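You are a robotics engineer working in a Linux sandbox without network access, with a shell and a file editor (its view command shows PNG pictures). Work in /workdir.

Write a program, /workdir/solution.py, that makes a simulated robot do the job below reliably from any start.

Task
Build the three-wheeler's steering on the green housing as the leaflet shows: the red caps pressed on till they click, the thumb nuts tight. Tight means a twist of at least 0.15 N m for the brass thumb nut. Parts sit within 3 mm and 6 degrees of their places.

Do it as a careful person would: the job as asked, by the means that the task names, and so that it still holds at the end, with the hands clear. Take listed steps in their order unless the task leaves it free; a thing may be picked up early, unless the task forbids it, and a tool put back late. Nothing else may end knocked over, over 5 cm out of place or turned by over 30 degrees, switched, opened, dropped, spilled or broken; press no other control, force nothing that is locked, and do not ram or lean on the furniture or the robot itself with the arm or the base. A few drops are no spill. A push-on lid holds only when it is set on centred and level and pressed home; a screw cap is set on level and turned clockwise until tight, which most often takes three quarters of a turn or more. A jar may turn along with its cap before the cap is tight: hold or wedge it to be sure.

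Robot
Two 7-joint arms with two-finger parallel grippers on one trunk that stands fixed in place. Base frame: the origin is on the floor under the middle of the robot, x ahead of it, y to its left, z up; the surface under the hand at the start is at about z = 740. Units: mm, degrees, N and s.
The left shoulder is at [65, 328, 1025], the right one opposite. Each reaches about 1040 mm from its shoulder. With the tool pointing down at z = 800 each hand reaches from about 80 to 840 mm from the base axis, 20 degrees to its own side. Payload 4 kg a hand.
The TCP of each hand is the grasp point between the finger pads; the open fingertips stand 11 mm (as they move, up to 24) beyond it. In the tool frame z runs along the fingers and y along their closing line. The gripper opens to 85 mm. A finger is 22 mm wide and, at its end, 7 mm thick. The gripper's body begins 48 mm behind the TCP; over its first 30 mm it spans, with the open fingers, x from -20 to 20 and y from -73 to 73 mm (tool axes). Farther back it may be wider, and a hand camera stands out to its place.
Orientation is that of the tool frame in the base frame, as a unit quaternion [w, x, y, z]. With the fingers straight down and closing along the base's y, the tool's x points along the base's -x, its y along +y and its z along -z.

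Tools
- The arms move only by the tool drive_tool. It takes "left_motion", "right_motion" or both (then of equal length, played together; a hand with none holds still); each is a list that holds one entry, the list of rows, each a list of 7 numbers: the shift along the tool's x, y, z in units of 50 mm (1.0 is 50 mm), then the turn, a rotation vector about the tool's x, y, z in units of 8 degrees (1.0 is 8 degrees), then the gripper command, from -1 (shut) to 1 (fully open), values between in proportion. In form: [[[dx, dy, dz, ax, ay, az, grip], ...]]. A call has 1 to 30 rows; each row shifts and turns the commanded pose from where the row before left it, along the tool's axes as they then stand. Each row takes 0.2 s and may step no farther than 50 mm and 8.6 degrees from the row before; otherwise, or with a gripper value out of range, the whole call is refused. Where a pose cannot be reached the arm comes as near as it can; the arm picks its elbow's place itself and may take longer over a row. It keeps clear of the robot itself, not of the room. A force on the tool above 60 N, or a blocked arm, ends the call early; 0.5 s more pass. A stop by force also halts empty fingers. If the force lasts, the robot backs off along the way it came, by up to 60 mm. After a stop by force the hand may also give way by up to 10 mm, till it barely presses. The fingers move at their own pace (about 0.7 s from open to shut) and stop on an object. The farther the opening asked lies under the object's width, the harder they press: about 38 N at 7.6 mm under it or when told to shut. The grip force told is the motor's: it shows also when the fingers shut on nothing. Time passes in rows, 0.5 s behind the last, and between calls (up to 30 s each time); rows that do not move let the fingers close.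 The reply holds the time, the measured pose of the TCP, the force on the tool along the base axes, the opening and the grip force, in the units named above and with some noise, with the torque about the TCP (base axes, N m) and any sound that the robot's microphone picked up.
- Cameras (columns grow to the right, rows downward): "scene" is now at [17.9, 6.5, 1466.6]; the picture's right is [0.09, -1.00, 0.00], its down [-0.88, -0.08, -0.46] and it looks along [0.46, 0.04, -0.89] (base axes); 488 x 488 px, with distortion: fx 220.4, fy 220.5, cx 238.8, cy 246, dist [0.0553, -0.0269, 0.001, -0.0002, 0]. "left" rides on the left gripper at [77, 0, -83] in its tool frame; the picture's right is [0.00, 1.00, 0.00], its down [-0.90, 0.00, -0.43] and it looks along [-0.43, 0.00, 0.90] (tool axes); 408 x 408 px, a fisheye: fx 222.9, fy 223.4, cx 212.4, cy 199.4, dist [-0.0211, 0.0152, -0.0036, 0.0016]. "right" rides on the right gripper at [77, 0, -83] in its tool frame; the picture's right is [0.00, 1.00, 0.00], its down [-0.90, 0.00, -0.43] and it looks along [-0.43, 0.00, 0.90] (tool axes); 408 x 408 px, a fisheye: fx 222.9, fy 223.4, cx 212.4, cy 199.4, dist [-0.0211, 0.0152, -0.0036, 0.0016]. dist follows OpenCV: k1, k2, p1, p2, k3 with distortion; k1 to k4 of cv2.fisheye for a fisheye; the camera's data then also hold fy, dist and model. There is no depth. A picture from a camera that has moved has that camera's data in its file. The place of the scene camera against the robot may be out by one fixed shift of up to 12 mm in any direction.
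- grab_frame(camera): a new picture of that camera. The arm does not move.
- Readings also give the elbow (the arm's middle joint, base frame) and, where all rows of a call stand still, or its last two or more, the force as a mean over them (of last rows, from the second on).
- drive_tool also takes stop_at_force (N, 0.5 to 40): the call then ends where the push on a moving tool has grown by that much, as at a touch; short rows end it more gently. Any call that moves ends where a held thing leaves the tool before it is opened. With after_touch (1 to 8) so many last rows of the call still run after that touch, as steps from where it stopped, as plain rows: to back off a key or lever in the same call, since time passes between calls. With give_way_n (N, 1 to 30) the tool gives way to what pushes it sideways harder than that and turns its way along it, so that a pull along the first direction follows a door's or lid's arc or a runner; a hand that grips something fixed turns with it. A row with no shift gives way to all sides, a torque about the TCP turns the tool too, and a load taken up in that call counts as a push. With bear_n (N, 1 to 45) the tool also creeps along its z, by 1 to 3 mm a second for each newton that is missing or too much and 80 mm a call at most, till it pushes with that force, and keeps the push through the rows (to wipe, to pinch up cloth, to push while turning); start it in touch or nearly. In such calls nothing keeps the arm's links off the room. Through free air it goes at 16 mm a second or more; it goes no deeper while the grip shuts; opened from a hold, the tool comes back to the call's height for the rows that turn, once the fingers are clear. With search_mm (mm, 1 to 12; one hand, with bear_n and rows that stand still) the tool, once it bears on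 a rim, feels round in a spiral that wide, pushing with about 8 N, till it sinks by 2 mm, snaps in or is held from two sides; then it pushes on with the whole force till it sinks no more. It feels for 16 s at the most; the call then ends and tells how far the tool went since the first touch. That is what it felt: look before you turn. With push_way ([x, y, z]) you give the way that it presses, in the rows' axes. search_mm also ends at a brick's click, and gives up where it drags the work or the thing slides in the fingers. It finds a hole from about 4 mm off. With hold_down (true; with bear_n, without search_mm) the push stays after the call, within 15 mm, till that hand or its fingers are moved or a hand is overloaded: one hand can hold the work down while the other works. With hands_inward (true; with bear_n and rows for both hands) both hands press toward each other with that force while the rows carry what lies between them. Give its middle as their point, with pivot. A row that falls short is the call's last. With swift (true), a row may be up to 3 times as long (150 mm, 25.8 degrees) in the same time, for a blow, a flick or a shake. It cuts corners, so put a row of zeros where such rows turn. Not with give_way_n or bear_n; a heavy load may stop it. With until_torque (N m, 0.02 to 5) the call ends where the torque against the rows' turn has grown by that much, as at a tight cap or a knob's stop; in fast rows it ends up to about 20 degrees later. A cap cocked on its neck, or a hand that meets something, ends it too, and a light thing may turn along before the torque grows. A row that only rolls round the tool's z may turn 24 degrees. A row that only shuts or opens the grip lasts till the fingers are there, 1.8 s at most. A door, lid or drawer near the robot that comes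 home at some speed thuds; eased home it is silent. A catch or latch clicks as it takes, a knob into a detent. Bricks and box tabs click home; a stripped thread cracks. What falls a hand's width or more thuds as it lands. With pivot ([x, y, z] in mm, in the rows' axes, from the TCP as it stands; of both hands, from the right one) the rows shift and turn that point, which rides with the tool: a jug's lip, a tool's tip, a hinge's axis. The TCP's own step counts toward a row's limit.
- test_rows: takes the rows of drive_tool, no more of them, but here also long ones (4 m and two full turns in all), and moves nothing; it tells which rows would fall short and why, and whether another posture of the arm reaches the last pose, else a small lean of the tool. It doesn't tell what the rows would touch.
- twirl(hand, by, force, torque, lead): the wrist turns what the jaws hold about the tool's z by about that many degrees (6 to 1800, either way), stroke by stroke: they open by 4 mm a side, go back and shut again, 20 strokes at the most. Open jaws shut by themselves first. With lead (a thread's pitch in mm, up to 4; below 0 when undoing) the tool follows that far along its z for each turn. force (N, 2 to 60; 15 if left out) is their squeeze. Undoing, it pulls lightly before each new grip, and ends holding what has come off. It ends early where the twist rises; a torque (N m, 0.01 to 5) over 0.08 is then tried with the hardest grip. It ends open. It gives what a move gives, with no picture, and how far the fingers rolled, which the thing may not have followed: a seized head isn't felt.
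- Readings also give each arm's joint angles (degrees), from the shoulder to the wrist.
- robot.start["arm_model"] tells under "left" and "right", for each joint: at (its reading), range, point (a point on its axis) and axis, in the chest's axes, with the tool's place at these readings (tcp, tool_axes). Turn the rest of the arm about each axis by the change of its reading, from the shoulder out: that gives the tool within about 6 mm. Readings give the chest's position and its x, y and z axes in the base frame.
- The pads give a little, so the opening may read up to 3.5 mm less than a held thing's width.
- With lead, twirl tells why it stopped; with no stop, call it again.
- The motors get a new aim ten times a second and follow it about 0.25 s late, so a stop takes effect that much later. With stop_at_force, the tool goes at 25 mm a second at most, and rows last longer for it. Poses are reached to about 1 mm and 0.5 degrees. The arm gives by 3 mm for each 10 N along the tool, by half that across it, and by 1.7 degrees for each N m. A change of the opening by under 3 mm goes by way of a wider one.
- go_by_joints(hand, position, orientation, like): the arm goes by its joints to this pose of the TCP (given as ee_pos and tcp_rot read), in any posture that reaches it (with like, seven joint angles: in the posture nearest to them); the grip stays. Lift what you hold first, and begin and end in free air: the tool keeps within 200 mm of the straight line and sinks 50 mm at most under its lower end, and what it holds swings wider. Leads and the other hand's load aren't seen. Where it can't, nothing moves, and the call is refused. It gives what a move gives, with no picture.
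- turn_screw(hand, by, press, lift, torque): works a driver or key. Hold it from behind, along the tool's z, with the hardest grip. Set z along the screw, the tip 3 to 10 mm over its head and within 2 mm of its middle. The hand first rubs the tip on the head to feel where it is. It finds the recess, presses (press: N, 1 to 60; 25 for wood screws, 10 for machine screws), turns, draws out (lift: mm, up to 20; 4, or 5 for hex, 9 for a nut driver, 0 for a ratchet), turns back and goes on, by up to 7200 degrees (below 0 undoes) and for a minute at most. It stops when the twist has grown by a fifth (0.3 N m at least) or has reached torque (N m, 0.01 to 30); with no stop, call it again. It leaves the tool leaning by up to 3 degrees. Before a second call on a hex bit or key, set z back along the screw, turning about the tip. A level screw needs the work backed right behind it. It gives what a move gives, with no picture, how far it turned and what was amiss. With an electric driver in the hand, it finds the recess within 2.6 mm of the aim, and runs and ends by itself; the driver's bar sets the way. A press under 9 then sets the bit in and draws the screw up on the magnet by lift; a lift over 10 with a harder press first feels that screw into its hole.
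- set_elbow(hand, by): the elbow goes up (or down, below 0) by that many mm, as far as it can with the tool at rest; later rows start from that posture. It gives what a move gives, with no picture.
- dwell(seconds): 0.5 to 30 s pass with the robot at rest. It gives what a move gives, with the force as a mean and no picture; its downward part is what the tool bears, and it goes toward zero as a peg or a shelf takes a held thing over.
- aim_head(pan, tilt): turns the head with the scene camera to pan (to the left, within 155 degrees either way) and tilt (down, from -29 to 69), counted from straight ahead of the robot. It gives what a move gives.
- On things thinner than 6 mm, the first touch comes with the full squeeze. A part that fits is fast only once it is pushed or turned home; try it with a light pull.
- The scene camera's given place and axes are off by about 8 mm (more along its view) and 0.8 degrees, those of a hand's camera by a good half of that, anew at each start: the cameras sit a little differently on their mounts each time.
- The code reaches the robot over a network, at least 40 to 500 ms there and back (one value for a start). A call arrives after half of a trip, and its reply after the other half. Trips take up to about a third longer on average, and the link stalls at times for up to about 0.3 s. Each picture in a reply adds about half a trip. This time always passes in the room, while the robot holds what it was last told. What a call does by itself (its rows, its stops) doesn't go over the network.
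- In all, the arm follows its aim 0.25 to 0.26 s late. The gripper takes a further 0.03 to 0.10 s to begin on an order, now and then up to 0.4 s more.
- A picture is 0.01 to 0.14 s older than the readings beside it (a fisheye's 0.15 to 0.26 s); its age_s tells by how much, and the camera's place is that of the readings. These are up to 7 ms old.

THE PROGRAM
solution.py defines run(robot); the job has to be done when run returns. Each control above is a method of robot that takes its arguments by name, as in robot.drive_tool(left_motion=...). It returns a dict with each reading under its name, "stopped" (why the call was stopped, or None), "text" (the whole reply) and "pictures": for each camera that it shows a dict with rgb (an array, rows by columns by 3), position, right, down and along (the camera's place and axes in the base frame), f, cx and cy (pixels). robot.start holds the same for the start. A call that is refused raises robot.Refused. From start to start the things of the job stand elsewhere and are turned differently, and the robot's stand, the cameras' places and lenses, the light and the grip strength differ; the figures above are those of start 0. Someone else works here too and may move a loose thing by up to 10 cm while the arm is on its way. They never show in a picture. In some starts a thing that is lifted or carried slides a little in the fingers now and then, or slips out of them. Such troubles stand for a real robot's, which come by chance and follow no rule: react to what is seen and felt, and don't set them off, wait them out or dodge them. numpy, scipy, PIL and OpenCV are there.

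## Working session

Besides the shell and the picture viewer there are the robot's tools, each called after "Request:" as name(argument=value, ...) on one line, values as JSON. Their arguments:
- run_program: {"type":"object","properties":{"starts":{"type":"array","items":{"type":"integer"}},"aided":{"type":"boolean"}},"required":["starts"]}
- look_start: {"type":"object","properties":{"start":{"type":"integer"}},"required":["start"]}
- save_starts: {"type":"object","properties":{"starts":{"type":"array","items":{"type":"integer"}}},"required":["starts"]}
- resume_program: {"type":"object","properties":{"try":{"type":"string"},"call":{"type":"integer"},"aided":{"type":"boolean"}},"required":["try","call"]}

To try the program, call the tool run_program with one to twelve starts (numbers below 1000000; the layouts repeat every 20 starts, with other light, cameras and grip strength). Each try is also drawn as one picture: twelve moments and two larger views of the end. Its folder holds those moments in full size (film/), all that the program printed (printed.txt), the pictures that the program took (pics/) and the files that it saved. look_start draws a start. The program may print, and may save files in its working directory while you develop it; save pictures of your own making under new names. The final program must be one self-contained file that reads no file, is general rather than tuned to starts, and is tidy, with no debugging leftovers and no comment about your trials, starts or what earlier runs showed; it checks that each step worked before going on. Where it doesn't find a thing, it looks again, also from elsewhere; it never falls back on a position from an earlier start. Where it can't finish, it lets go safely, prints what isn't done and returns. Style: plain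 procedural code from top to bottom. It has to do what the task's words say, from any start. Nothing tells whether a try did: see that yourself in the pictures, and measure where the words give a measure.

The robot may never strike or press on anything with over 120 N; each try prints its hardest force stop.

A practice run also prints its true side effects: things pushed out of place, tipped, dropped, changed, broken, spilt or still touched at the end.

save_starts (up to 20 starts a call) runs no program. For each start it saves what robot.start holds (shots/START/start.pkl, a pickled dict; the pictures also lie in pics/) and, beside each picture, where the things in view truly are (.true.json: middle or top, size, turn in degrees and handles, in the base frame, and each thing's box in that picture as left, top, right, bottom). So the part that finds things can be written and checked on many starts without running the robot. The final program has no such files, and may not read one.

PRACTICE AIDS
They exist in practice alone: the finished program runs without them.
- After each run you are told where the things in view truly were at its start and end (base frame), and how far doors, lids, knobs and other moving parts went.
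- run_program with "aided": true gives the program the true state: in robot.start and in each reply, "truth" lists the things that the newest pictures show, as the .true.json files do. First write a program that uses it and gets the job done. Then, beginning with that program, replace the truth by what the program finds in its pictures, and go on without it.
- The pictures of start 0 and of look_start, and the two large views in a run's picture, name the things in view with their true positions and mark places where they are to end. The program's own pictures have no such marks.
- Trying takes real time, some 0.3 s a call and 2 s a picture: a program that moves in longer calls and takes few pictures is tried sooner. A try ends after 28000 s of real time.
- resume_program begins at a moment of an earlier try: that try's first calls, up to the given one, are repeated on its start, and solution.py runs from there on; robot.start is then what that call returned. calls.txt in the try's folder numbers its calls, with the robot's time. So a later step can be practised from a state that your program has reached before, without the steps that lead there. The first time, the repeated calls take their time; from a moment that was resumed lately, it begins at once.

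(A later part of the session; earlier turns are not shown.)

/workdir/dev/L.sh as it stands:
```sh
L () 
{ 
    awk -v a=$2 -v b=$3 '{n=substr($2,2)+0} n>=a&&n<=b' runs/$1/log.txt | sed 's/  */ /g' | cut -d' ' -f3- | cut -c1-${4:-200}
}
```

```bash
cd /workdir; cat src/p7_handle.py
```

```text
# ---------------------------------------------------------------- picking and putting down

IN_HAND = np.array([0.8, 0.5, 0.25, 0.5, 1.5, 0.7])
SLID = np.array([0.35, 0.5, 4, 0.7, 4, 1])
SEATED = np.array([2, 2, 1.5, 3, 3, 6])


def carried(part, arm):
    """Bring the held part's pose up to date with the hand, and give it."""
    part.pose = tool_pose(arm) @ part.hold
    return part.pose


def right_wheel(part, move):
    """Close the fingers that straddle a leaning wheel, moving the hand so that the wheel's foot can stay put."""
    arm, count = move.arm, int((move.begun.width - 18) / 3.4)
    feet = [min(apply(pose, part.looks[0][1].points), key=lambda point: point[2])
            for pose in (move.pose, carried(part, arm))]
    path = [shifted(arm.aim, share * (feet[0] - feet[1])) for share in np.linspace(0, 1, count)]
    drive(arm, path, openings=np.linspace(move.begun.width - 3, 18, count).tolist())


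def reach_in(arm, tool):
    """Feel along the fingers' line to this pose; False if something is in the way."""
    settle(arm, backed(tool, APPROACH - 6), 0.8)
    arrived = feel(arm, (APPROACH - 6) * tool[:3, 2]) or distance(tool_pose(arm), tool) < 3
    if arrived:
        settle(arm, tool)
    return arrived


def pick(part, move):
    """Grip the part, a little deeper after a miss; False if it has moved or is not gripped as planned."""
    arm, width = move.arm, move.begun.width
    tool = move.pose @ move.begun.pose
    arm.opening = opening = min(width + hand_room(tool, width, surroundings(part))[0], 85)
    if not travel(arm, backed(tool, APPROACH)):
        note("no travel")  #D
        return False
    found = fit([take_view(arm)], part.looks, part.pose, screens(part), [2, 2, 0, 0, 0, 2])
    change = found.pose[:3, 3] - part.pose[:3, 3]
    note("recheck", found.share, found.evidence, change)  #D
    if (found.evidence < -3 and found.share < 0.28) or np.linalg.norm(change) > 4:
        return False
    deeper = 1.2 * (part.misses % 3)
    tool = shifted(tool, change / 2 - deeper * Z)
    if reach_in(arm, tool):
        off = apply(inverse(tool_pose(arm)), tool[:3, 3] + deeper * Z)
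        part.hold = shifted(inverse(move.grasp.pose), off * [1, 0, 1])
        if move.begun is not move.grasp:
            right_wheel(part, move)
        set_fingers(arm, 0)
    note("gripped", opening_of(arm), width, apply(inverse(arm.aim), tool_pose(arm)[:3, 3]))  #D
    if holding(arm) and abs(opening_of(arm) - move.grasp.width) < 3.5:
        part.misses = part.stuck = 0
        return True
    part.pose, part.misses = move.pose, part.misses + 1
    let_go(arm, opening)
    return False


def let_go(arm, opening):
    set_fingers(arm, opening)
    drive(arm, [backed(arm.aim, 25), within_reach(arm, backed(arm.aim, APPROACH))], 5, stop_at_force=15)


def lift(part, arm):
    """Raise the gripped part clear of where it lay, first drawing it out from under any overhang."""
    pose, things = carried(part, arm), surroundings(part)
    starts = [45 * (gap(part.solid, pose, *thing) < 1) for thing in things]
    ways = [np.zeros(3)] + [turn(Z, a) @ X * far for far in (10, 20, 35, 55) for a in range(180, 540, 30)]
    load = ([(part.solid, shifted(pose, 3 * Z))]
            + [(solid, shifted(arm.aim, 3 * Z)) for solid in hand_solids(opening_of(arm))])
    for way in ways:
        if (all(gap(part.solid, shifted(pose, way + z * Z), *thing, 130 * Z) > 0.9 for z, thing in zip(starts, things))
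                and all(gap(*one, *thing, way) > min(gap(*one, *thing), 1) - 0.5 for one in load for thing in things)):
            if way.any():
                note("draw out", way)  #D
                feel(arm, 3 * Z, 12)
                feel(arm, way, 12)
            break
    on_pin = gap(part.solid, pose, FITTINGS, state.housing) < 0
    feel(arm, (max(part.entry + 4, 25) if on_pin else 25) * Z, 15, 5)
    return holding(arm)


def push(part):
    """Push a part that cannot be gripped toward open ground with the shut fingers; False if that cannot be done."""
    move = search(part, try_push, slides(part))
    if move:
        note("PUSH:", move.option[1:], move.stroke, move.tool[:3, 2], move.choice, move.room)  #D
        move.arm.opening = 1.0
        if travel(move.arm, backed(move.tool, APPROACH)):
            if reach_in(move.arm, move.tool):
                feel(move.arm, move.stroke, 12, 2)
            let_go(move.arm, 1)
    return bool(move)


def measure_hold(part, view):
    """Fit the part's pose in the fingers, where it may have slid down or turned; False if it is not there."""
    expected, things, closing = view.tool @ part.hold, screens(part), view.tool[:3, 1]
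    level = unit(np.cross(closing, Z))
    axes = np.array([level, closing, np.cross(level, closing)]).T
    scale = 3 if is_large(part) else 1
    found = fit([view], part.looks, expected, things, scale * IN_HAND, (4, 3, 2, 2), axes)
    guesses = [shifted(expected, -down * axes[:, 2]) for down in (0, 3, 7)]
    if part.name == "knuckle":
        wheel = fit([view], part.looks[:1], expected, things, scale * SLID, (16, 12, 8, 4), axes)
        guesses += sorted((rolled(part, wheel.pose, roll) for roll in range(0, 360, 10)),
                          key=lambda pose: -body_match(part, [view], pose, things))[:4]
    slid = max((fit([view], part.looks, guess, things, scale * SLID, (4 * scale, 4, 3, 2, 2), axes)
                for guess in guesses), key=by_evidence)
    note("hold", found.share, found.evidence, delta(view.tool, expected, found.pose), "slid", slid.share, slid.evidence, delta(view.tool, expected, slid.pose))  #D
    sunk = expected[2, 3] - slid.pose[2, 3] > 1.7 and angle(expected, slid.pose) < 60
    nearer = angle(expected, slid.pose) < angle(expected, found.pose) - 3
    if slid.share > found.share + (0 if nearer else 0.15 if not sunk else 0.07 if is_large(part) else -0.05):
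        found = slid
    if found.share > 0.4:
        part.hold = inverse(view.tool) @ found.pose
    part.pose = view.tool @ part.hold
    mark(view, part)  #D
    return found.share > 0.15 or found.evidence > -2


def put_down(part, arm, move):
    """Put the held part down as the move has it, or else just as it hangs, on the nearest free spot in reach.

    A way of standing is liked less each time that it is used, so that no move is made over and over.
    """
    pose, middle = carried(part, arm), middle_of(part)
    spots = sorted(free_spots(part), key=lambda spot: np.linalg.norm(spot - middle))
    rests = [move.rest @ move.turn] if move else []
    if move:
        part.stands = [(up, risk + (unit(up) @ move.rest[2, :3] > 0.999)) for up, risk in part.stands]
    rests += [shifted(pose, spot - [*middle[:2], lowest(part, pose)]) for spot in spots]
    tools = [shifted(rest @ inverse(part.hold), 25 * Z) for rest in rests]
    for tool in [tool for tool in tools if np.isfinite(strain(arm, tool))][:2]:
        if not holding(arm) or travel(arm, tool, part):
            break
    if holding(arm):
        set_down(part, arm)


def set_down(part, arm):
    """Lower the held part until it rests on whatever is under it, and let go."""
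    for _ in range(3):
        height = lowest(part, carried(part, arm)) - TABLE_Z
        feel(arm, -(height + 6) * Z, 3, 2)
        if clearance(part.solid, carried(part, arm), surroundings(part)) < 12:
            break
    note("set down", part.pose[:3, 3], clearance(part.solid, part.pose, surroundings(part)))  #D
    let_go(arm, opening_of(arm) + max(hand_room(shifted(arm.aim, Z), opening_of(arm), surroundings(part))[0], 5))


# ---------------------------------------------------------------- fitting parts

ASTRAY = {"block": 2.2, "knuckle": 10}


def move_housing(pose):
    for part in state.parts:
        if part.fitted:
            part.pose = pose @ inverse(state.housing) @ part.pose
    state.housing = pose


def track_housing(views):
    """Measure the housing, which has play in its cradle, more freely if it seems tipped; False if it is not seen."""
    things = [(solid, pose) for solid, pose in screens() if solid is not DECK]
    found = fit(views, HOUSING_LOOKS, state.housing, things, [2, 2, 0, 0, 0, 1.5])
    for tip in (0, 1) if found.share < 0.75 else ():
        moved = best_fit(views, HOUSING_LOOKS, [state.housing], things, [10, 10, tip, tip, tip, 5], (20, 14, 8, 4))
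        note("HOUSING:", found.share, moved.share, delta(np.eye(4), np.eye(4), moved.pose))  #D
        found = moved if moved.share > found.share + 0.1 else found
    note("housing", found.share, found.evidence, delta(np.eye(4), np.eye(4), found.pose))  #D
    state.housing_seen = found.share > 0.45
    if state.housing_seen:
        move_housing(found.pose)
    return state.housing_seen


def find_housing():
    """Look from three sides for the housing, in its cradle or else beside it."""
    arm = nearest_arm(np.zeros(3))
    views = [look(arm, (0, 0, 0), 240, -arm.side * heading, pitch)
             for heading, pitch in ((150, 85), (60, 55), (240, 55))]
    move_housing(np.eye(4))
    if not track_housing(views):
        move_housing(guess_housing(views, FREE))
        track_housing(views)


def out_of_cradle():
    return np.abs(apply(state.housing, DECK.points) - DECK.points)[:, 2].max() > 2.5


def reseat_housing():
    """Take the housing by its tail and set it back into its cradle."""
    grasps = leaning_grasps(Y, 64, (-11,), (0, 15, 30), (66, 74))
    things = [(solid, pose) for solid, pose in surroundings() if solid is not DECK]
    costs = grasp_costs(grasps, [state.housing], things)[0] + grasp_costs(grasps, [np.eye(4)], [(BOARD, np.eye(4))])[0]
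    a, g = np.unravel_index(costs.argmin(), costs.shape)
    arm, tool = state.arms[SIDES[a]], state.housing @ grasps[g].pose
    arm.opening = 80.0
    note("RESEAT:", costs.min(), arm.name, grasps[g].pose[:3, 3], delta(np.eye(4), np.eye(4), state.housing))  #D
    if np.isfinite(costs.min()) and travel(arm, backed(tool, APPROACH)):
        if reach_in(arm, tool):
            set_fingers(arm, 0)
            above = shifted(grasps[g].pose, [-0.6, 0, 10])
            drive(arm, [shifted(arm.aim, 8 * Z), above], 3, stop_at_force=25)
            settle(arm, above)
            note("lifted", delta(np.eye(4), grasps[g].pose, tool_pose(arm)), state.reading[arm.name + "_ft_force"], opening_of(arm)); take_view(arm)  #D
            feel(arm, (grasps[g].pose[2, 3] - tool_pose(arm)[2, 3] - 1) * Z, 12, 2)
        let_go(arm, 80)
        find_housing()


def secure_housing():
    """See to it that the housing lies in its cradle; False if it is not found."""
    if out_of_cradle() or not state.housing_seen:
        find_housing()
    for _ in range(3):
        if out_of_cradle() and state.housing_seen:
            reseat_housing()
    return state.housing_seen


def track_knuckle(part, views):
    """Measure a fitted knuckle, which swings freely on its kingpin; swung far, it no longer counts as fitted."""
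    slack = [6, 1.5, 0.3, 1, 0.7, 8]
    found = fit(views, part.looks, part.pose, screens(part), slack, (8, 6, 4, 3, 2, 2))
    if found.share < 0.6:
        guesses = [state.housing @ part.goal @ pose_of(rotation=turn(Z, by)) for by in range(-56, 57, 8)]
        swung = best_fit(views, part.looks, guesses, screens(part), slack, (8, 4))
        found = swung if swung.share > found.share + 0.1 else found
    note("knuckle", found.share, delta(np.eye(4), state.housing @ part.goal, found.pose))  #D
    if found.share > 0.45:
        part.pose, part.fitted = found.pose, angle(found.pose, state.housing @ part.goal) < 20


def track_pins(views):
    """The tips of the fitted knuckles' pins."""
    tips = []
    for part in named("knuckle"):
        track_knuckle(part, views)
        pin = fit(views, part.looks[:0:-1], part.pose, screens(part), [0.7, 0.7, 0, 0, 0, 1], (2, 2))
        tips.append(apply(pin.pose, [-50, 0, 29]))
        note("pin", apply(inverse(state.housing) @ part.pose, [-50, 0, 29]), pin.share, pin.evidence, apply(inverse(state.housing), tips[-1]))  #D
    return tips


def track_rod(views):
    """Measure the fitted rod, which has some play along its length, and give its pose."""
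    part = named("rod")[0]
    found = fit(views, part.looks, state.housing @ part.goal, screens(part), [0.3, 2, 0.2, 0, 0, 0.2], (4, 3, 2, 2))
    note("rod at", found.share, found.evidence, delta(np.eye(4), state.housing @ part.goal, found.pose))  #D
    if found.share > 0.45:
        part.pose = found.pose
    return part.pose


def aim_for(part, arm):
    """Measure the held part and its place in one picture, and give the pose it has to reach; None if it can't go there.

    A part that has slid in the fingers is raised, brought back over its place and measured again.
    """
    for _ in range(3):
        expected, view = carried(part, arm), take_view(arm)
        if not (track_housing([view]) and measure_hold(part, view)):
            return None
        if distance(part.pose, expected) < 4:
            break
        note("SLID:", delta(np.eye(4), expected, part.pose))  #D
        feel(arm, max(expected[2, 3] - part.pose[2, 3], 0) * Z)
        settle(arm, shifted(arm.aim, expected[:3, 3] - carried(part, arm)[:3, 3]), 1)
    goal = state.housing @ part.goal
    if part.name == "rod":
        state.pins = track_pins([view])
        if not all(other.fitted for other in named("knuckle")):
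            return None
    if part.name == "cap":
        goal[:2, 3] = apply(track_rod([view]), part.goal[1, 3] * Y)[:2]
    return goal


def lower(part, arm, goal, start, force=4.0):
    """Line the part up `start` above the goal and lower it until it touches; gives the height left."""
    settle(arm, shifted(goal, start * Z) @ inverse(part.hold))
    feel(arm, -(start + 3) * Z, force, 1.5)
    note("lowered", delta(np.eye(4), goal, carried(part, arm)), state.reading[arm.name + "_ft_force"], state.reading["stopped"] is not None)  #D
    return carried(part, arm)[2, 3] - goal[2, 3]


def thread_rod(part, arm, goal):
    """Hook one eye over its pin, draw that knuckle along till the other eye meets its pin, and level the rod."""
    offsets = [apply(inverse(goal), tip)[1] - 68 * side for tip, side in zip(state.pins, SIDES)]
    first = int(abs(offsets[1]) > abs(offsets[0]))
    side = SIDES[first]
    along = unit((state.pins[0] - state.pins[1]) * [1, 1, 0])
    level = np.array([np.cross(along, Z), along, Z]).T
    tilted = level @ turn(X, -4 * side)
    hooked = pose_of([*state.pins[first][:2], goal[2, 3] + part.entry - 2], tilted) @ pose_of(-68 * side * Y)
    if lower(part, arm, hooked, 5, 2.5) > 0.3:
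        return False
    middle = state.pins[1 - first] + 68 * side * along
    settle(arm, pose_of([*middle[:2], goal[2, 3] + part.entry], tilted) @ inverse(part.hold))
    tool = pose_of([*middle[:2], goal[2, 3] + part.entry - 3], level) @ inverse(part.hold)
    drive(arm, [arm.aim @ inverse(tool_pose(arm)) @ tool], 0.6, stop_at_force=2.5)
    note("levelled", delta(np.eye(4), goal, carried(part, arm)), state.reading[arm.name + "_ft_force"], state.reading[arm.name + "_wrist_torque"], state.reading["stopped"] is not None)  #D
    return carried(part, arm)[2, 3] < goal[2, 3] + part.entry - 1


def seat(part, arm, goal):
    """Lower the held part into its place, feeling round for it where it catches; True if it went home."""
    if part.name == "rod" and not thread_rod(part, arm, goal):
        return False
    height = lower(part, arm, goal, part.entry + (-2.5 if part.name == "rod" else 2.5))
    if part.short + 1 < height < part.entry - 3:
        press(arm, 18 if part.name == "cap" else 8, height - part.short)
    if carried(part, arm)[2, 3] - goal[2, 3] > part.short + 1.8 and not heard("snap"):
        press(arm, 15 if part.name == "cap" else 10, search_mm=3)
        note("searched", delta(np.eye(4), goal, carried(part, arm)))  #D
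    x, y, height = carried(part, arm)[:3, 3] - goal[:3, 3] - part.short * Z
    if not holding(arm) or height > 5.5 or np.hypot(x, y) > ASTRAY.get(part.name, 5):
        return False
    return heard("snap") or (height < 1.8 and part.name not in ("cap", "nut")) or caught(arm)


def caught(arm):
    """Whether the held part resists a small push to the side, as it does on a pin or in a slot."""
    start = arm.aim
    free = feel(arm, 4 * X, 4, 0.7)
    drive(arm, [start], 2)
    note("caught", not free)  #D
    return not free


def heard(sound):
    return any(sound in line for line in state.sounds)


def click_home(arm):
    """Press the cap until it is heard to click, but no harder once anything pops loose."""
    for force in (12, 22, 35):
        if not heard("snap") and not heard("pop"):
            press(arm, force)
    return heard("snap")


def tighten(part, arm):
    """Twirl the nut down its stud, gripped anew on the stud's axis, until it takes the full twist."""
    stud = state.housing @ part.goal
    for _ in range(6):
        set_fingers(arm, 34)
        roll = stud[:3, :3].T @ arm.aim[:3, :3]
        settle(arm, stud @ pose_of((fingertip(24) - 0.5) * Z, up_turn(-roll[:, 2]) @ roll), 0.5)
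        set_fingers(arm, 0)
        if abs(opening_of(arm) - 24) > 3:
            return False
        press(arm, 6)
        state.reading = state.robot.twirl(hand=arm.name, by=1080, force=20, torque=0.25, lead=1.0)
        arm.aim, arm.opening = tool_pose(arm), opening_of(arm)
        note("twirled", tool_pose(arm)[:3, 3] - stud[:3, 3], state.reading.get("fingers rolled"))  #D
        if "rose to the torque" in (state.reading["stopped"] or ""):
            return True
    return False


def insert(part, arm):
    """Bring the held part to its place, fix it there and let go; False if it would not go in."""
    above = shifted(state.housing @ part.goal, (part.entry + 14) * Z)
    state.sounds.clear()
    done = False
    if travel(arm, above @ inverse(part.hold), part):
        for attempt in range(5):
            goal = aim_for(part, arm)
            if goal is None:
                break
            goal = shifted(goal, turn(Z, 90 * attempt) @ X * 0.7 * (attempt > 0))
            done = seat(part, arm, goal) and (part.name != "cap" or click_home(arm))
            if done or not holding(arm):
                break
            feel(arm, (above[2, 3] - carried(part, arm)[2, 3]) * Z, 20)
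    if not done:
        return False
    done = part.name != "nut" or tighten(part, arm)
    width = opening_of(arm)
    let_go(arm, width + max(hand_room(shifted(arm.aim, Z), width, surroundings(part))[0], 4.5))
    part.pose, part.fast = goal, done and part.name in ("cap", "nut")
    for other in named("knuckle") if part.name == "rod" else ():
        other.pose = state.housing @ other.goal
    return done


def on_kingpin(part):
    x, y, z = apply(inverse(state.housing @ part.goal), part.pose[:3, 3])
    return part.name == "knuckle" and np.hypot(x, y) < 5 and z < part.entry - 8 and part.pose[2, 2] > 0.95


def swing_home(part, arm):
    """Turn a gripped knuckle on its kingpin into its place and press it down: pulled up, it would jam."""
    goal = state.housing @ part.goal
    by = turn_vector(goal[:3, :3] @ part.pose[:3, :3].T) @ goal[:3, 2]
    note("SWING:", by, delta(np.eye(4), goal, part.pose))  #D
    drive(arm, [turned_about(arm.aim, goal[:3, 3], turn(goal[:3, 2], step)) for step in np.linspace(0, by, 20)],
          stop_at_force=6)
    press(arm, 8, max(part.pose[2, 3] - goal[2, 3], 0))
    note("swung", delta(np.eye(4), goal, carried(part, arm)), state.reading[arm.name + "_ft_force"])  #D
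    carried(part, arm)
    let_go(arm, opening_of(arm) + 9)


def place_views(part, sides=((50, 55), (110, 75), (250, 60)), views=()):
    """Views of a part's place, with each camera's place corrected by the housing's outline."""
    arm = max(state.arms.values(), key=lambda one: distance(one.aim, one.home))
    place = (state.housing @ part.goal)[:3, 3]
    views = [*views, *(look(arm, place, 175, -arm.side * heading, pitch) for heading, pitch in sides)]
    track_housing(views)
    things = [(solid, pose) for solid, pose in screens() if solid is not DECK]
    for view in views:
        found = fit([view], HOUSING_LOOKS, state.housing, things, [1, 1, 0.5, 0.2, 0.2, 0.3], (3, 2, 2))
        view.pose = state.housing @ inverse(found.pose) @ view.pose
        view.eye = view.pose[:3, 3]
    return views


def sits_right(part, views):
    """Whether these views of the part's place, or else two more, show it sitting there."""
    for margin in (0.8, 1):
        if margin == 1:
            views = place_views(part, ((180, 45), (90, 40)), views)
        goal = state.housing @ part.goal
        found = fit(views, part.looks, goal, screens(part), SEATED)
        part.pose = found.pose
        tilt = np.degrees(np.arccos(min(part.pose[2, 2], 1)))
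        note("sits", found.share, found.evidence, delta(np.eye(4), goal, part.pose))  #D
        [mark(view, part) for view in views]  #D
        if (found.share > 0.45 and distance(part.pose, goal) < 3 * margin
                and tilt < 6 * margin and angle(part.pose, goal) < 12):
            return part.name != "knuckle" or right_way_round(part, views)
    return False


def amiss(part, views, margin):
    """Whether these views show that a fitted part has left its place."""
    found = fit(views, part.looks, part.pose, screens(part), SEATED)
    return found.evidence < -12 or distance(found.pose, state.housing @ part.goal) > margin


def check_work(part, inserted):
    """Check that a part just put in sits right, and that none fitted before has left its place."""
    views, earlier = place_views(part), [other for other in state.parts if other.fitted and other.name != "bush"]
    part.fitted = inserted and sits_right(part, views)
    for other in earlier if state.housing_seen else ():
        if other.name == "knuckle" and not inserted:
            track_knuckle(other, views)
        if amiss(other, views, 6.5):
            other.fitted = not amiss(other, place_views(other), 4.5)
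            note("DOUBT:", other.name, other.fitted)  #D
```

```bash
cd /workdir; cat src/p8_job.py; source dev/L.sh; L 041_start208 285 400 190
```

```text
# ---------------------------------------------------------------- the job

COCKED = {"knuckle": 2.5, "plate": 0.6}
HELD_BY = {"block": "cap", "bush": "cap", "knuckle": "cap", "rod": "cap", "plate": "nut"}


def carry_out(part, move, aside=False):
    """Pick the part and take it where the move leads; True if it was fitted."""
    arm, grasp = move.arm, move.grasp
    note("MOVE", arm.name, grasp.width, grasp.kind, "cost", move.cost, "stand", round(angle(move.begun.pose, grasp.pose)), "tool", (move.pose @ grasp.pose)[:3, 2], "rest", None if move.rest is None else (move.rest[:3, 3], move.rest[2, :3]))  #D
    if not pick(part, move):
        return False
    if on_kingpin(part) and not aside:
        swing_home(part, arm)
        return True
    if lift(part, arm) and not measure_hold(part, take_view(arm)):
        note("UNSEEN:")  #D
        set_down(part, arm)
    elif holding(arm):
        cocked = grasp.kind == "makeshift" or opening_of(arm) > grasp.width + COCKED.get(part.name, 1.8)
        if cocked or distance(inverse(part.hold), grasp.pose) > 4 or angle(inverse(part.hold), grasp.pose) > 8:
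            move = replan(part, arm, grasp, aside or cocked)
            note("REPLAN", cocked, move and (move.cost, move.rest is None))  #D
        if move and move.rest is None:
            part.hold = part.hold @ inverse(move.turn)
            if insert(part, arm):
                return True
            grasp.cost += 2
            move = holding(arm) and replan(part, arm, grasp, True)
    if holding(arm):
        put_down(part, arm, move)
    if arm.opening == 0:
        note("LOST")  #D
        carried(part, arm)
        let_go(arm, 30)
    return False


def loose_parts(but):
    return [part for part in state.parts if part is not but and part.pose is not None and not part.fitted]


def find_neighbours(part):
    """Look anew for the loose parts round this one, since any of them may have been moved into the fingers' way."""
    for other in loose_parts(part):
        if gap(other.solid, other.pose, part.solid, part.pose) < 130:
            before = middle_of(other)  #D
            locate(other)
            note("NEIGHBOUR:", other.name, before, None if other.pose is None else middle_of(other))  #D


def put_aside(part):
    """Move a loose part to free ground; False if no hand can get at it."""
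    move = locate(part) and plan(part, aside=True)
    if move:
        carry_out(part, move, aside=True)
    return bool(move)


def make_room(part):
    """Move the nearest loose part out of the way of one that no hand can get at; False if there is none to move."""
    others = sorted(loose_parts(part), key=lambda other: gap(other.solid, other.pose, part.solid, part.pose))[:2]
    return any(gap(other.solid, other.pose, part.solid, part.pose) < (80 if is_large(other) else 25)
               and put_aside(other) for other in others)


def clear_place(part):
    """Take a loose part away that lies where this one is to go."""
    for other in loose_parts(part):
        if gap(part.solid, state.housing @ part.goal, other.solid, other.pose, part.entry * Z) < 1:
            note("CLEAR:", other.name)  #D
            put_aside(other)


def is_fast(part):
    """Whether the part has been clicked or screwed on, or is held in its place by one that has."""
    return part.fast or any(other.fitted for other in named(HELD_BY.get(part.name)))


def attempt(part):
    """Find the part and make its next move; False if nothing could be tried."""
    note("=====", part.name, part.goal[1, 3])  #D
    if not secure_housing():
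        return False
    clear_place(part)
    if not locate(part):
        note("NOT FOUND")  #D
        return False
    compare(part)  #D
    off = distance(part.pose, state.housing @ part.goal)
    if is_fast(part) and off < 10:
        part.fitted = off < 3
        return part.fitted
    if part.misses:
        find_neighbours(part)
    move = plan(part)
    if not move:
        note("NO PLAN")  #D
        part.stuck += 1
        return make_room(part) or push(part)
    inserted = carry_out(part, move)
    if inserted or (move.rest is None and locate(part)):
        check_work(part, inserted)
        compare(part)  #D
    return True


def free_hands():
    """Set down whatever a hand still holds, and take both hands away."""
    for arm in sorted(state.arms.values(), key=lambda one: -distance(one.aim, one.home)):
        arm.aim = tool_pose(arm)
        if holding(arm):
            feel(arm, (TABLE_Z - arm.aim[2, 3]) * Z, 3, 2)
            let_go(arm, opening_of(arm) + 8)
        travel(arm, arm.home)


def build():
    """Work on the first part that is not yet fitted, until all are or one has had its share of tries."""
    while not all(part.fitted for part in state.parts):
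        part = next(part for part in state.parts if not part.fitted)
        if not part.tries: checkpoint(part)  #D
        if len(part.tries) == 25 or part.tries.count(False) == 3:
            return
        try:
            part.tries.append(attempt(part))
        except (state.robot.Refused, ValueError, cv2.error) as trouble:
            print("A step had to be broken off:", trouble)
            note("EXCEPTION", __import__("traceback").format_exc())  #D
            part.tries.append(True)
            free_hands()


def take_stock():
    """Find the housing, calibrate both hand cameras on it and note where all parts lie."""
    for arm in state.arms.values():
        set_posture(arm, arm.home)
    place = spot_housing()
    if place is None:
        return False
    state.cloth = [solid_of(box(-400, 400, -600, 600, TABLE_Z, 55))]
    views = []
    for arm in state.arms.values():
        set_board(arm, pose_of(place))
    for arm in state.arms.values():
        own = calibrate(arm) or calibrate(arm)
        note("board", arm.board[:3, 3], turn_vector(arm.board[:3, :3]), arm.lens, turn_vector(arm.lens_turn), arm.tint)  #D
        if not own:
            return False
        views += own
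    state.cloth = spot_cloth(views)
    survey(state.parts, views)
    [compare(part) for part in state.parts]  #D
    return True


def run(robot):
    wake(robot)
    try:
        if take_stock():
            build()
        else:
            print("The green housing was not found.")
        free_hands()
    except robot.Refused as refusal:
        print("The robot refused a move:", refusal)
    missing = [part.name for part in state.parts if not part.fitted]
    print("Not fitted: " + ", ".join(missing) if missing else "The steering is built.")
#286 examined knuckle [ 195.6 -347.1 -7. ] True
#286 ? knuckle [ 181.3 -362.4 -14.9] tilt 33 [ 0.4 -0.4 0.8]
#286 MOVE right 24 deep cost 1.57 stand 12 tool [ 0.2 0.4 -0.9] rest None
#289 recheck 0.75 76.88 [ 0.5 -0.1 0. ]
#298 gripped 24.00 30.18 [-0.9 0.2 1.8]
#300 hold 0.77 88.08 [-0.2 0.8 -2. -0. -2.6 0.1] slid 0.84 107.01 [ 0.5 1. -3. -0.6 -0.5 0.1]
#302 housing 0.85 87.75 [ 0.6 -0.5 0. 0. 0. 0.1]
#302 hold 0.10 -79.33 [ 1.6 -0.7 0.5 -0.8 -0.1 -0.3] slid 0.54 27.19 [-11.9 6.9 24.2 -7.7 -4.1 -0.7]
#302 SLID: [-16.6 -7.1 -21.2 -7.4 4. 2.3]
#305 housing 0.85 77.50 [ 0. -0.5 0. 0. 0. 0.1]
#305 hold 0.69 56.35 [-2.7 0.3 2.2 -0.6 -3.2 0.4] slid 0.70 58.09 [-3.7 0.2 3.2 -0.3 -6. 0.6]
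#311 lowered [-0.5 0.1 16.2 0.3 -0. -0.1] [0.0, -0.4, -1.1] True
#313 searched [-0.7 -3.8 7. -0.2 -0.5 2. ]
#315 HOUSING: 0.14 0.14 [-5.6 7.5 0. 0. 0. -9.4]
#315 HOUSING: 0.14 0.19 [-5.8 7.3 -1.2 -2.8 1.4 -8.5]
#315 housing 0.14 -42.90 [-2. -1.3 0. 0. 0. 1.5]
#317 set down [-215.5 -367.6 -43.1] 2.86
#330 examined knuckle [-215.3 -400.4 -7. ] True
#333 elbow -23.20 809.01
#338 HOUSING: 0.01 0.09 [ 9. -23.1 0. 0. 0. -2.2]
#338 HOUSING: 0.01 0.10 [ 7.5 -20.6 2. -1.4 2.6 -0.8]
#338 housing 0.01 -307.43 [ 2.1 0.9 0. 0. 0. -1.4]
#338 ? knuckle [-216.3 -376.1 -21.6] tilt 35 [ 0. -0.6 0.8]
#338 ===== knuckle -68.00
#346 elbow -10.70 500.10
#347 HOUSING: 0.04 0.08 [ 6.9 -36. 0. 0. 0. 0.6]
#347 HOUSING: 0.04 0.11 [ 7.5 -36.1 -3.5 3.3 1.8 -0.5]
#347 housing 0.04 -246.99 [ 4.3 -0.7 0. 0. 0. 2.4]
#347 housing 0.82 188.43 [-48. -90.4 -7. 17. 1.2 -0.2]
#347 RESEAT: inf left [64.5 0. 10.1] [-48. -90.4 -7. 17. 1.2 -0.2]
#347 RESEAT: inf left [64.5 0. 10.1] [-48. -90.4 -7. 17. 1.2 -0.2]
#347 RESEAT: inf left [64.5 0. 10.1] [-48. -90.4 -7. 17. 1.2 -0.2]
#355 elbow 37.00 1062.33
#362 examined knuckle [-213.5 -395.4 -8.3] True
#362 ? knuckle [-216.5 -376.1 -21.6] tilt 35 [ 0. -0.6 0.8]
#362 MOVE right 24 deep cost 0.75 stand 0 tool [-0. -0.6 -0.8] rest None
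#364 recheck 0.66 55.75 [ 0.3 -0.6 0. ]
#372 gripped 24.00 24 [0.4 0.3 0.6]
#374 hold 0.76 91.31 [-0.4 0.6 0.3 0.3 -1.2 0.1] slid 0.77 93.81 [-0.4 0.6 0.4 0.3 -1.2 0.2]
#376 HOUSING: 0.68 0.67 [-47.8 -88.8 -7. 17. 1.2 -0.3]
#376 HOUSING: 0.68 0.75 [-47.8 -90.4 -5.3 15.1 1.1 -0.3]
#376 housing 0.68 50.61 [-47.8 -88.9 -7. 17. 1.2 -0.3]
#376 hold 0.72 75.31 [-0.1 -0.4 0.3 0.3 2.5 -0.1] slid 0.73 77.00 [-0.1 -0.4 0.3 0.3 2.8 -0.1]
#382 lowered [ 1.9 -0.1 42.4 0.1 -0.1 0. ] [0.5, -1.0, 0.2] True
#383 searched [ 2.4 7.4 39.9 2.8 0.2 -1. ]
#385 HOUSING: 0.65 0.65 [-47.7 -88.9 -7. 17. 1.2 -0.2]
#385 HOUSING: 0.65 0.75 [-47.3 -90.2 -5.1 14.8 1.6 -0.2]
#385 housing 0.75 62.04 [-47.3 -90.2 -5.1 14.8 1.6 -0.2]
#385 hold 0.72 74.56 [-0.2 -0.2 0.1 0.1 -0.3 0.2] slid 0.72 76.00 [ 0. -0.2 0.1 0.1 1. 0.3]
#391 lowered [ 0.2 -0.5 36. 0.2 0.1 -0.2] [0.8, -0.3, -0.4] True
#392 searched [ 1.8 8.6 35.8 6. 0.9 -1.5]
#394 HOUSING: 0.73 0.73 [-47.6 -89.9 -5.1 14.8 1.6 -0.1]
#394 HOUSING: 0.73 0.75 [-47.6 -89.9 -5. 14.2 2. -0.1]
#394 housing 0.73 58.44 [-47.6 -89.9 -5.1 14.8 1.6 -0.1]
#394 hold 0.72 73.34 [-0.1 0.1 0.4 -0.2 0.3 0.1] slid 0.72 74.19 [ 0.1 0. 0.3 -0.1 1.1 0.2]
#397 lowered [ 0.1 -0.1 35.6 -0.1 -0.2 0.1] [-1.0, -0.3, 0.8] True
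#398 searched [-0.3 8.6 35. 0.7 -0.4 -0.9]
#400 HOUSING: 0.74 0.75 [-49.2 -94.4 -5.1 14.8 1.7 0.4]
#400 HOUSING: 0.74 0.80 [-48.8 -92.1 -6.7 13.4 3.5 0.2]
#400 housing 0.74 63.29 [-49.2 -94.3 -5.1 14.8 1.7 0.3]
#400 hold 0.68 64.41 [-0.3 0.2 0.3 -0.3 -1.1 -0.1] slid 0.70 69.12 [-0.1 0.2 0.1 -0.2 -0.1 -0. ]
```

```bash
cd /workdir; source dev/L.sh; L 041_start208 400 735 170 | grep -v "elbow\|wallroom"; ls runs/041_start208 runs/041_start208/film; ls runs/041_start208/pics | wc -l
```

```text
#400 HOUSING: 0.74 0.75 [-49.2 -94.4 -5.1 14.8 1.7 0.4]
#400 HOUSING: 0.74 0.80 [-48.8 -92.1 -6.7 13.4 3.5 0.2]
#400 housing 0.74 63.29 [-49.2 -94.3 -5.1 14.8 1.7 0.3]
#400 hold 0.68 64.41 [-0.3 0.2 0.3 -0.3 -1.1 -0.1] slid 0.70 69.12 [-0.1 0.2 0.1 -0.2 -0.1 -0. ]
#406 lowered [-0.5 0. 34.9 0.2 -0. -0.2] [0.3, 0.1, -1.3] True
#408 searched [ 8.5 -2.7 27.8 -1.2 -0.2 -3.4]
#410 housing 0.76 65.05 [-47.6 -99.5 -5.1 14.8 1.3 -2.4]
#410 hold 0.73 76.90 [ 0.6 -0.1 -0.4 0.2 0.7 -0. ] slid 0.74 79.58 [ 0.5 -0.1 -0.3 0.1 0.6 0. ]
#413 lowered [ 0.2 0.1 35.2 0.3 -0.1 0. ] [0.0, -0.7, -0.1] True
#414 searched [ 5.4 -1.7 32.6 3.7 -0. -0. ]
#417 set down [-215.1 -366.9 -43.5] 2.59
#450 examined knuckle [-215.5 -400.5 -8.5] True
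#450 examined knuckle [-215. -399.5 -7. ] True
#458 HOUSING: 0.55 0.55 [ -48.3 -102.6 -5.1 14.8 1. -4.9]
#458 HOUSING: 0.55 0.78 [ -47.6 -101.8 -8.1 15.2 0. -5.1]
#458 housing 0.78 302.96 [ -47.6 -101.8 -8.1 15.2 0. -5.1]
#458 knuckle 0.46 [-2.4 -0.4 0.2 -2.3 1.2 7.2]
#458 ? knuckle [-218.9 -381.1 -21.5] tilt 35 [ 0. -0.6 0.8]
#458 ===== knuckle -68.00
#465 HOUSING: 0.01 0.08 [ 10. -33.1 0. 0. 0. -2.6]
#465 HOUSING: 0.01 0.08 [ 10.5 -35.4 -1. 0.7 1.7 -3.2]
#465 housing 0.01 -276.76 [-0.3 -0.9 0. 0. 0. 0.1]
#465 housing 0.82 180.87 [ -48.7 -102. -8.5 16.3 -0.2 -4.6]
#465 RESEAT: 8.48 left [66. 0. 7.] [ -48.7 -102. -8.5 16.3 -0.2 -4.6]
#478 lifted [-0.7 0.1 10. 0.1 0.1 -0.2] [0.6, -0.1, -4.5] 64.20
#488 HOUSING: 0.53 0.53 [ 0.3 0.5 0. 0. 0. -0.3]
#488 HOUSING: 0.53 0.89 [ 0.1 0.6 3.8 -3.6 -0.2 -0.5]
#488 housing 0.89 353.87 [ 0.1 0.6 3.8 -3.6 -0.2 -0.5]
#488 RESEAT: 8.26 left [66. 0. 7.] [ 0.1 0.6 3.8 -3.6 -0.2 -0.5]
#504 lifted [ 0.1 0.1 10.6 0.1 0.3 0. ] [0.8, 0.1, -4.9] 63.90
#514 HOUSING: 0.49 0.49 [-0.1 -0.6 0. 0. 0. 0.5]
#514 HOUSING: 0.49 0.84 [-0.4 0.1 5.8 -4.3 2.5 0. ]
#514 housing 0.84 325.56 [-0.4 0.1 5.8 -4.3 2.5 0. ]
#514 RESEAT: 8.26 left [66. 0. 7.] [-0.4 0.1 5.8 -4.3 2.5 0. ]
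#528 lifted [-0.5 -0.1 9.8 -0.1 0.2 -0.1] [0.3, 0.0, -4.0] 64.00
#538 HOUSING: 0.53 0.53 [0.8 0.3 0. 0. 0. 0. ]
#538 HOUSING: 0.53 0.89 [ 0.5 0.7 3.7 -3.6 -0.3 -0.2]
#538 housing 0.89 352.72 [ 0.5 0.7 3.7 -3.6 -0.3 -0.2]
#553 examined knuckle [-215.7 -400.3 -8.1] True
#553 ? knuckle [-218.7 -381.2 -21.5] tilt 35 [ 0. -0.6 0.8]
#553 MOVE right 24 deep cost 0.63 stand 0 tool [-0.1 -0.6 -0.8] rest None
#555 recheck 0.73 72.44 [-0.2 -0.4 0. ]
#563 gripped 24.30 24 [-0.8 0.7 0.9]
#565 hold 0.77 89.38 [0.3 0.7 0.2 0.1 0.7 0.3] slid 0.77 91.22 [0.3 0.6 0.3 0.2 1. 0.3]
#567 housing 0.84 92.66 [ 0.8 0.3 3.7 -3.6 -0.3 -0.5]
#567 hold 0.86 108.67 [-0.3 -0.3 0.1 0.3 0.3 -0.1] slid 0.86 109.76 [-0.3 -0.3 0.1 0.4 0.5 -0.1]
#573 lowered [-0.4 -0.2 33.5 0.1 0.4 -0. ] [0.6, 0.1, -1.7] True
#582 HOUSING: 0.54 0.54 [ 1.7 1.2 3.7 -3.6 -0.4 0.3]
#582 HOUSING: 0.54 0.87 [ 1.2 0.6 4.3 -0.4 -3. 0.5]
#582 housing 0.87 312.41 [ 1.2 0.6 4.3 -0.4 -3. 0.5]
#582 sits 0.62 183.97 [-0.3 0.5 -1. 2.1 0.7 -0.9]
#588 housing 0.85 339.07 [ 0.4 1.4 4.3 -0.4 -3. 0.4]
#588 DOUBT: knuckle True
#588 ? knuckle [ -3.8 -91.1 19. ] tilt 3 [0. 0. 1.]
#588 checkpoint 7
#588 ===== rod 0.00
#599 HOUSING: 0.53 0.53 [1.3 0.9 0. 0. 0. 0.5]
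#599 HOUSING: 0.53 0.84 [ 0.6 1.1 4.4 -0.2 -3. 0.6]
#599 housing 0.84 295.74 [ 0.6 1.1 4.4 -0.2 -3. 0.6]
#599 RESEAT: 8.25 left [66. 0. 7.] [ 0.6 1.1 4.4 -0.2 -3. 0.6]
#606 lifted [-0.6 0.1 10. -0.1 0. 0.1] [0.3, -0.7, -6.6] 64.20
#616 HOUSING: 0.43 0.43 [-0. -1.7 0. 0. 0. 0.3]
#616 HOUSING: 0.43 0.83 [-0.7 -1. 5.7 -0. -0.3 0.3]
#616 housing 0.83 296.66 [-0.7 -1. 5.7 -0. -0.3 0.3]
#616 RESEAT: 8.25 left [66. 0. 7.] [-0.7 -1. 5.7 -0. -0.3 0.3]
#629 lifted [-0.4 -0.2 9.8 -0.1 0. -0.2] [0.4, 0.3, -6.7] 63.90
#639 HOUSING: 0.41 0.41 [ 0.3 -0.3 0. 0. 0. -0.2]
#639 HOUSING: 0.41 0.83 [-0.3 0.1 5.6 -0. -0.1 -0.3]
#639 housing 0.83 296.80 [-0.3 0.1 5.6 -0. -0.1 -0.3]
#639 RESEAT: 8.25 left [66. 0. 7.] [-0.3 0.1 5.6 -0. -0.1 -0.3]
#648 lifted [-0.4 -0.1 9.6 -0.1 0.1 -0.1] [0.5, 0.8, -5.6] 63.90
#658 HOUSING: 0.44 0.44 [ 0.2 0.1 0. 0. 0. -0. ]
#658 HOUSING: 0.44 0.83 [-0.4 0.9 5.5 0.1 -0.3 -0.2]
#658 housing 0.83 292.24 [-0.4 0.9 5.5 0.1 -0.3 -0.2]
#664 examined rod [140.3 124.8 -20.9] True
#664 ? rod [141.4 126.4 -22.1] tilt 12 [ 0. -0.2 1. ]
#664 MOVE left 28 plain cost 0.07 stand 0 tool [ 0.1 0.2 -1. ] rest None
#666 recheck 0.73 61.91 [ 0.1 -0.2 0. ]
#674 gripped 28.00 28 [ 0. -0.7 0.2]
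#676 hold 0.89 112.37 [ 0.5 0.4 0.9 -0.1 -0.7 -0.2] slid 0.89 114.77 [ 0.4 0.5 1.1 0.2 -0.5 -0. ]
#678 housing 0.90 132.09 [-1.2 0.8 5.5 0.1 -0.3 -0.3]
#678 hold 0.83 99.40 [-0.1 -0.3 0.1 -0.3 -1.4 -0. ] slid 0.83 99.59 [-0.1 -0.3 0.1 -0.3 -1.4 -0. ]
#678 knuckle 0.64 [-0.5 -0.1 -1.6 -0.8 2.7 2.5]
#678 pin [-49.1 66.2 33.7] 0.46 7.63 [-48.9 66.1 33.7]
#678 knuckle 0.51 [ 0.3 0.2 0.7 3.6 0.2 -2. ]
#678 pin [-49.6 -67.8 33.9] 0.48 9.89 [-49.6 -67.6 33.9]
#684 lowered [ 0.3 -0.4 -2.6 -0. -0.1 0.2] [-1.1, 0.7, -0.2] False
#686 levelled [ 1.6 1.1 11.4 -0.2 0.1 -0.7] [-0.6, -0.7, -0.3] [0.0, -0.02, 0.01] False
#692 lowered [ 0.2 0.2 -4. 0.1 0.1 0. ] [0.6, -0.1, -0.1] False
#702 HOUSING: 0.64 0.64 [ 0.4 0.6 5.5 0.1 -0.3 -0.3]
#702 HOUSING: 0.64 0.90 [-0.1 0.6 4.1 0.1 -3.2 -0.2]
#702 housing 0.90 323.70 [-0.1 0.6 4.1 0.1 -3.2 -0.2]
#702 sits 0.73 164.63 [ 0.1 0.6 0.8 0.2 0.3 -0.1]
#702 ? rod [-51.1 1.3 22.7] tilt 3 [0.1 0. 1. ]
#702 checkpoint 8
#702 ===== cap 68.00
#708 HOUSING: 0.55 0.56 [ 0.6 0.5 0. 0. 0. -0.3]
#708 HOUSING: 0.55 0.86 [-0. 0.6 4.2 -0.1 -3.2 -0.3]
#708 housing 0.86 301.75 [-0. 0.6 4.2 -0.1 -3.2 -0.3]
#708 RESEAT: 8.26 left [66. 0. 7.] [-0. 0.6 4.2 -0.1 -3.2 -0.3]
#718 lifted [-0.5 -0.2 10.1 -0. -0.1 0.3] [1.2, -0.4, -7.0] 64.20
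#730 HOUSING: 0.53 0.53 [ 0.9 -1.1 0. 0. 0. 0.2]
#730 HOUSING: 0.53 0.84 [ 0.4 -0.9 4.2 0. -3.1 0.4]
#730 housing 0.84 293.52 [ 0.4 -0.9 4.2 0. -3.1 0.4]
#730 RESEAT: 8.25 left [66. 0. 7.] [ 0.4 -0.9 4.2 0. -3.1 0.4]
runs/041_start208:
calls.txt
cp0.pkl
cp1.pkl
cp10.pkl
cp11.pkl
cp12.pkl
cp2.pkl
cp3.pkl
cp4.pkl
cp5.pkl
cp6.pkl
cp7.pkl
cp8.pkl
cp9.pkl
data.pkl
film
film.png
log.txt
pics
printed.txt
solution.py

runs/041_start208/film:
00_0s.png
01_52s.png
02_138s.png
03_221s.png
04_444s.png
05_693s.png
06_967s.png
07_1197s.png
08_1639s.png
09_2019s.png
10_2650s.png
11_2876s.png
592
```

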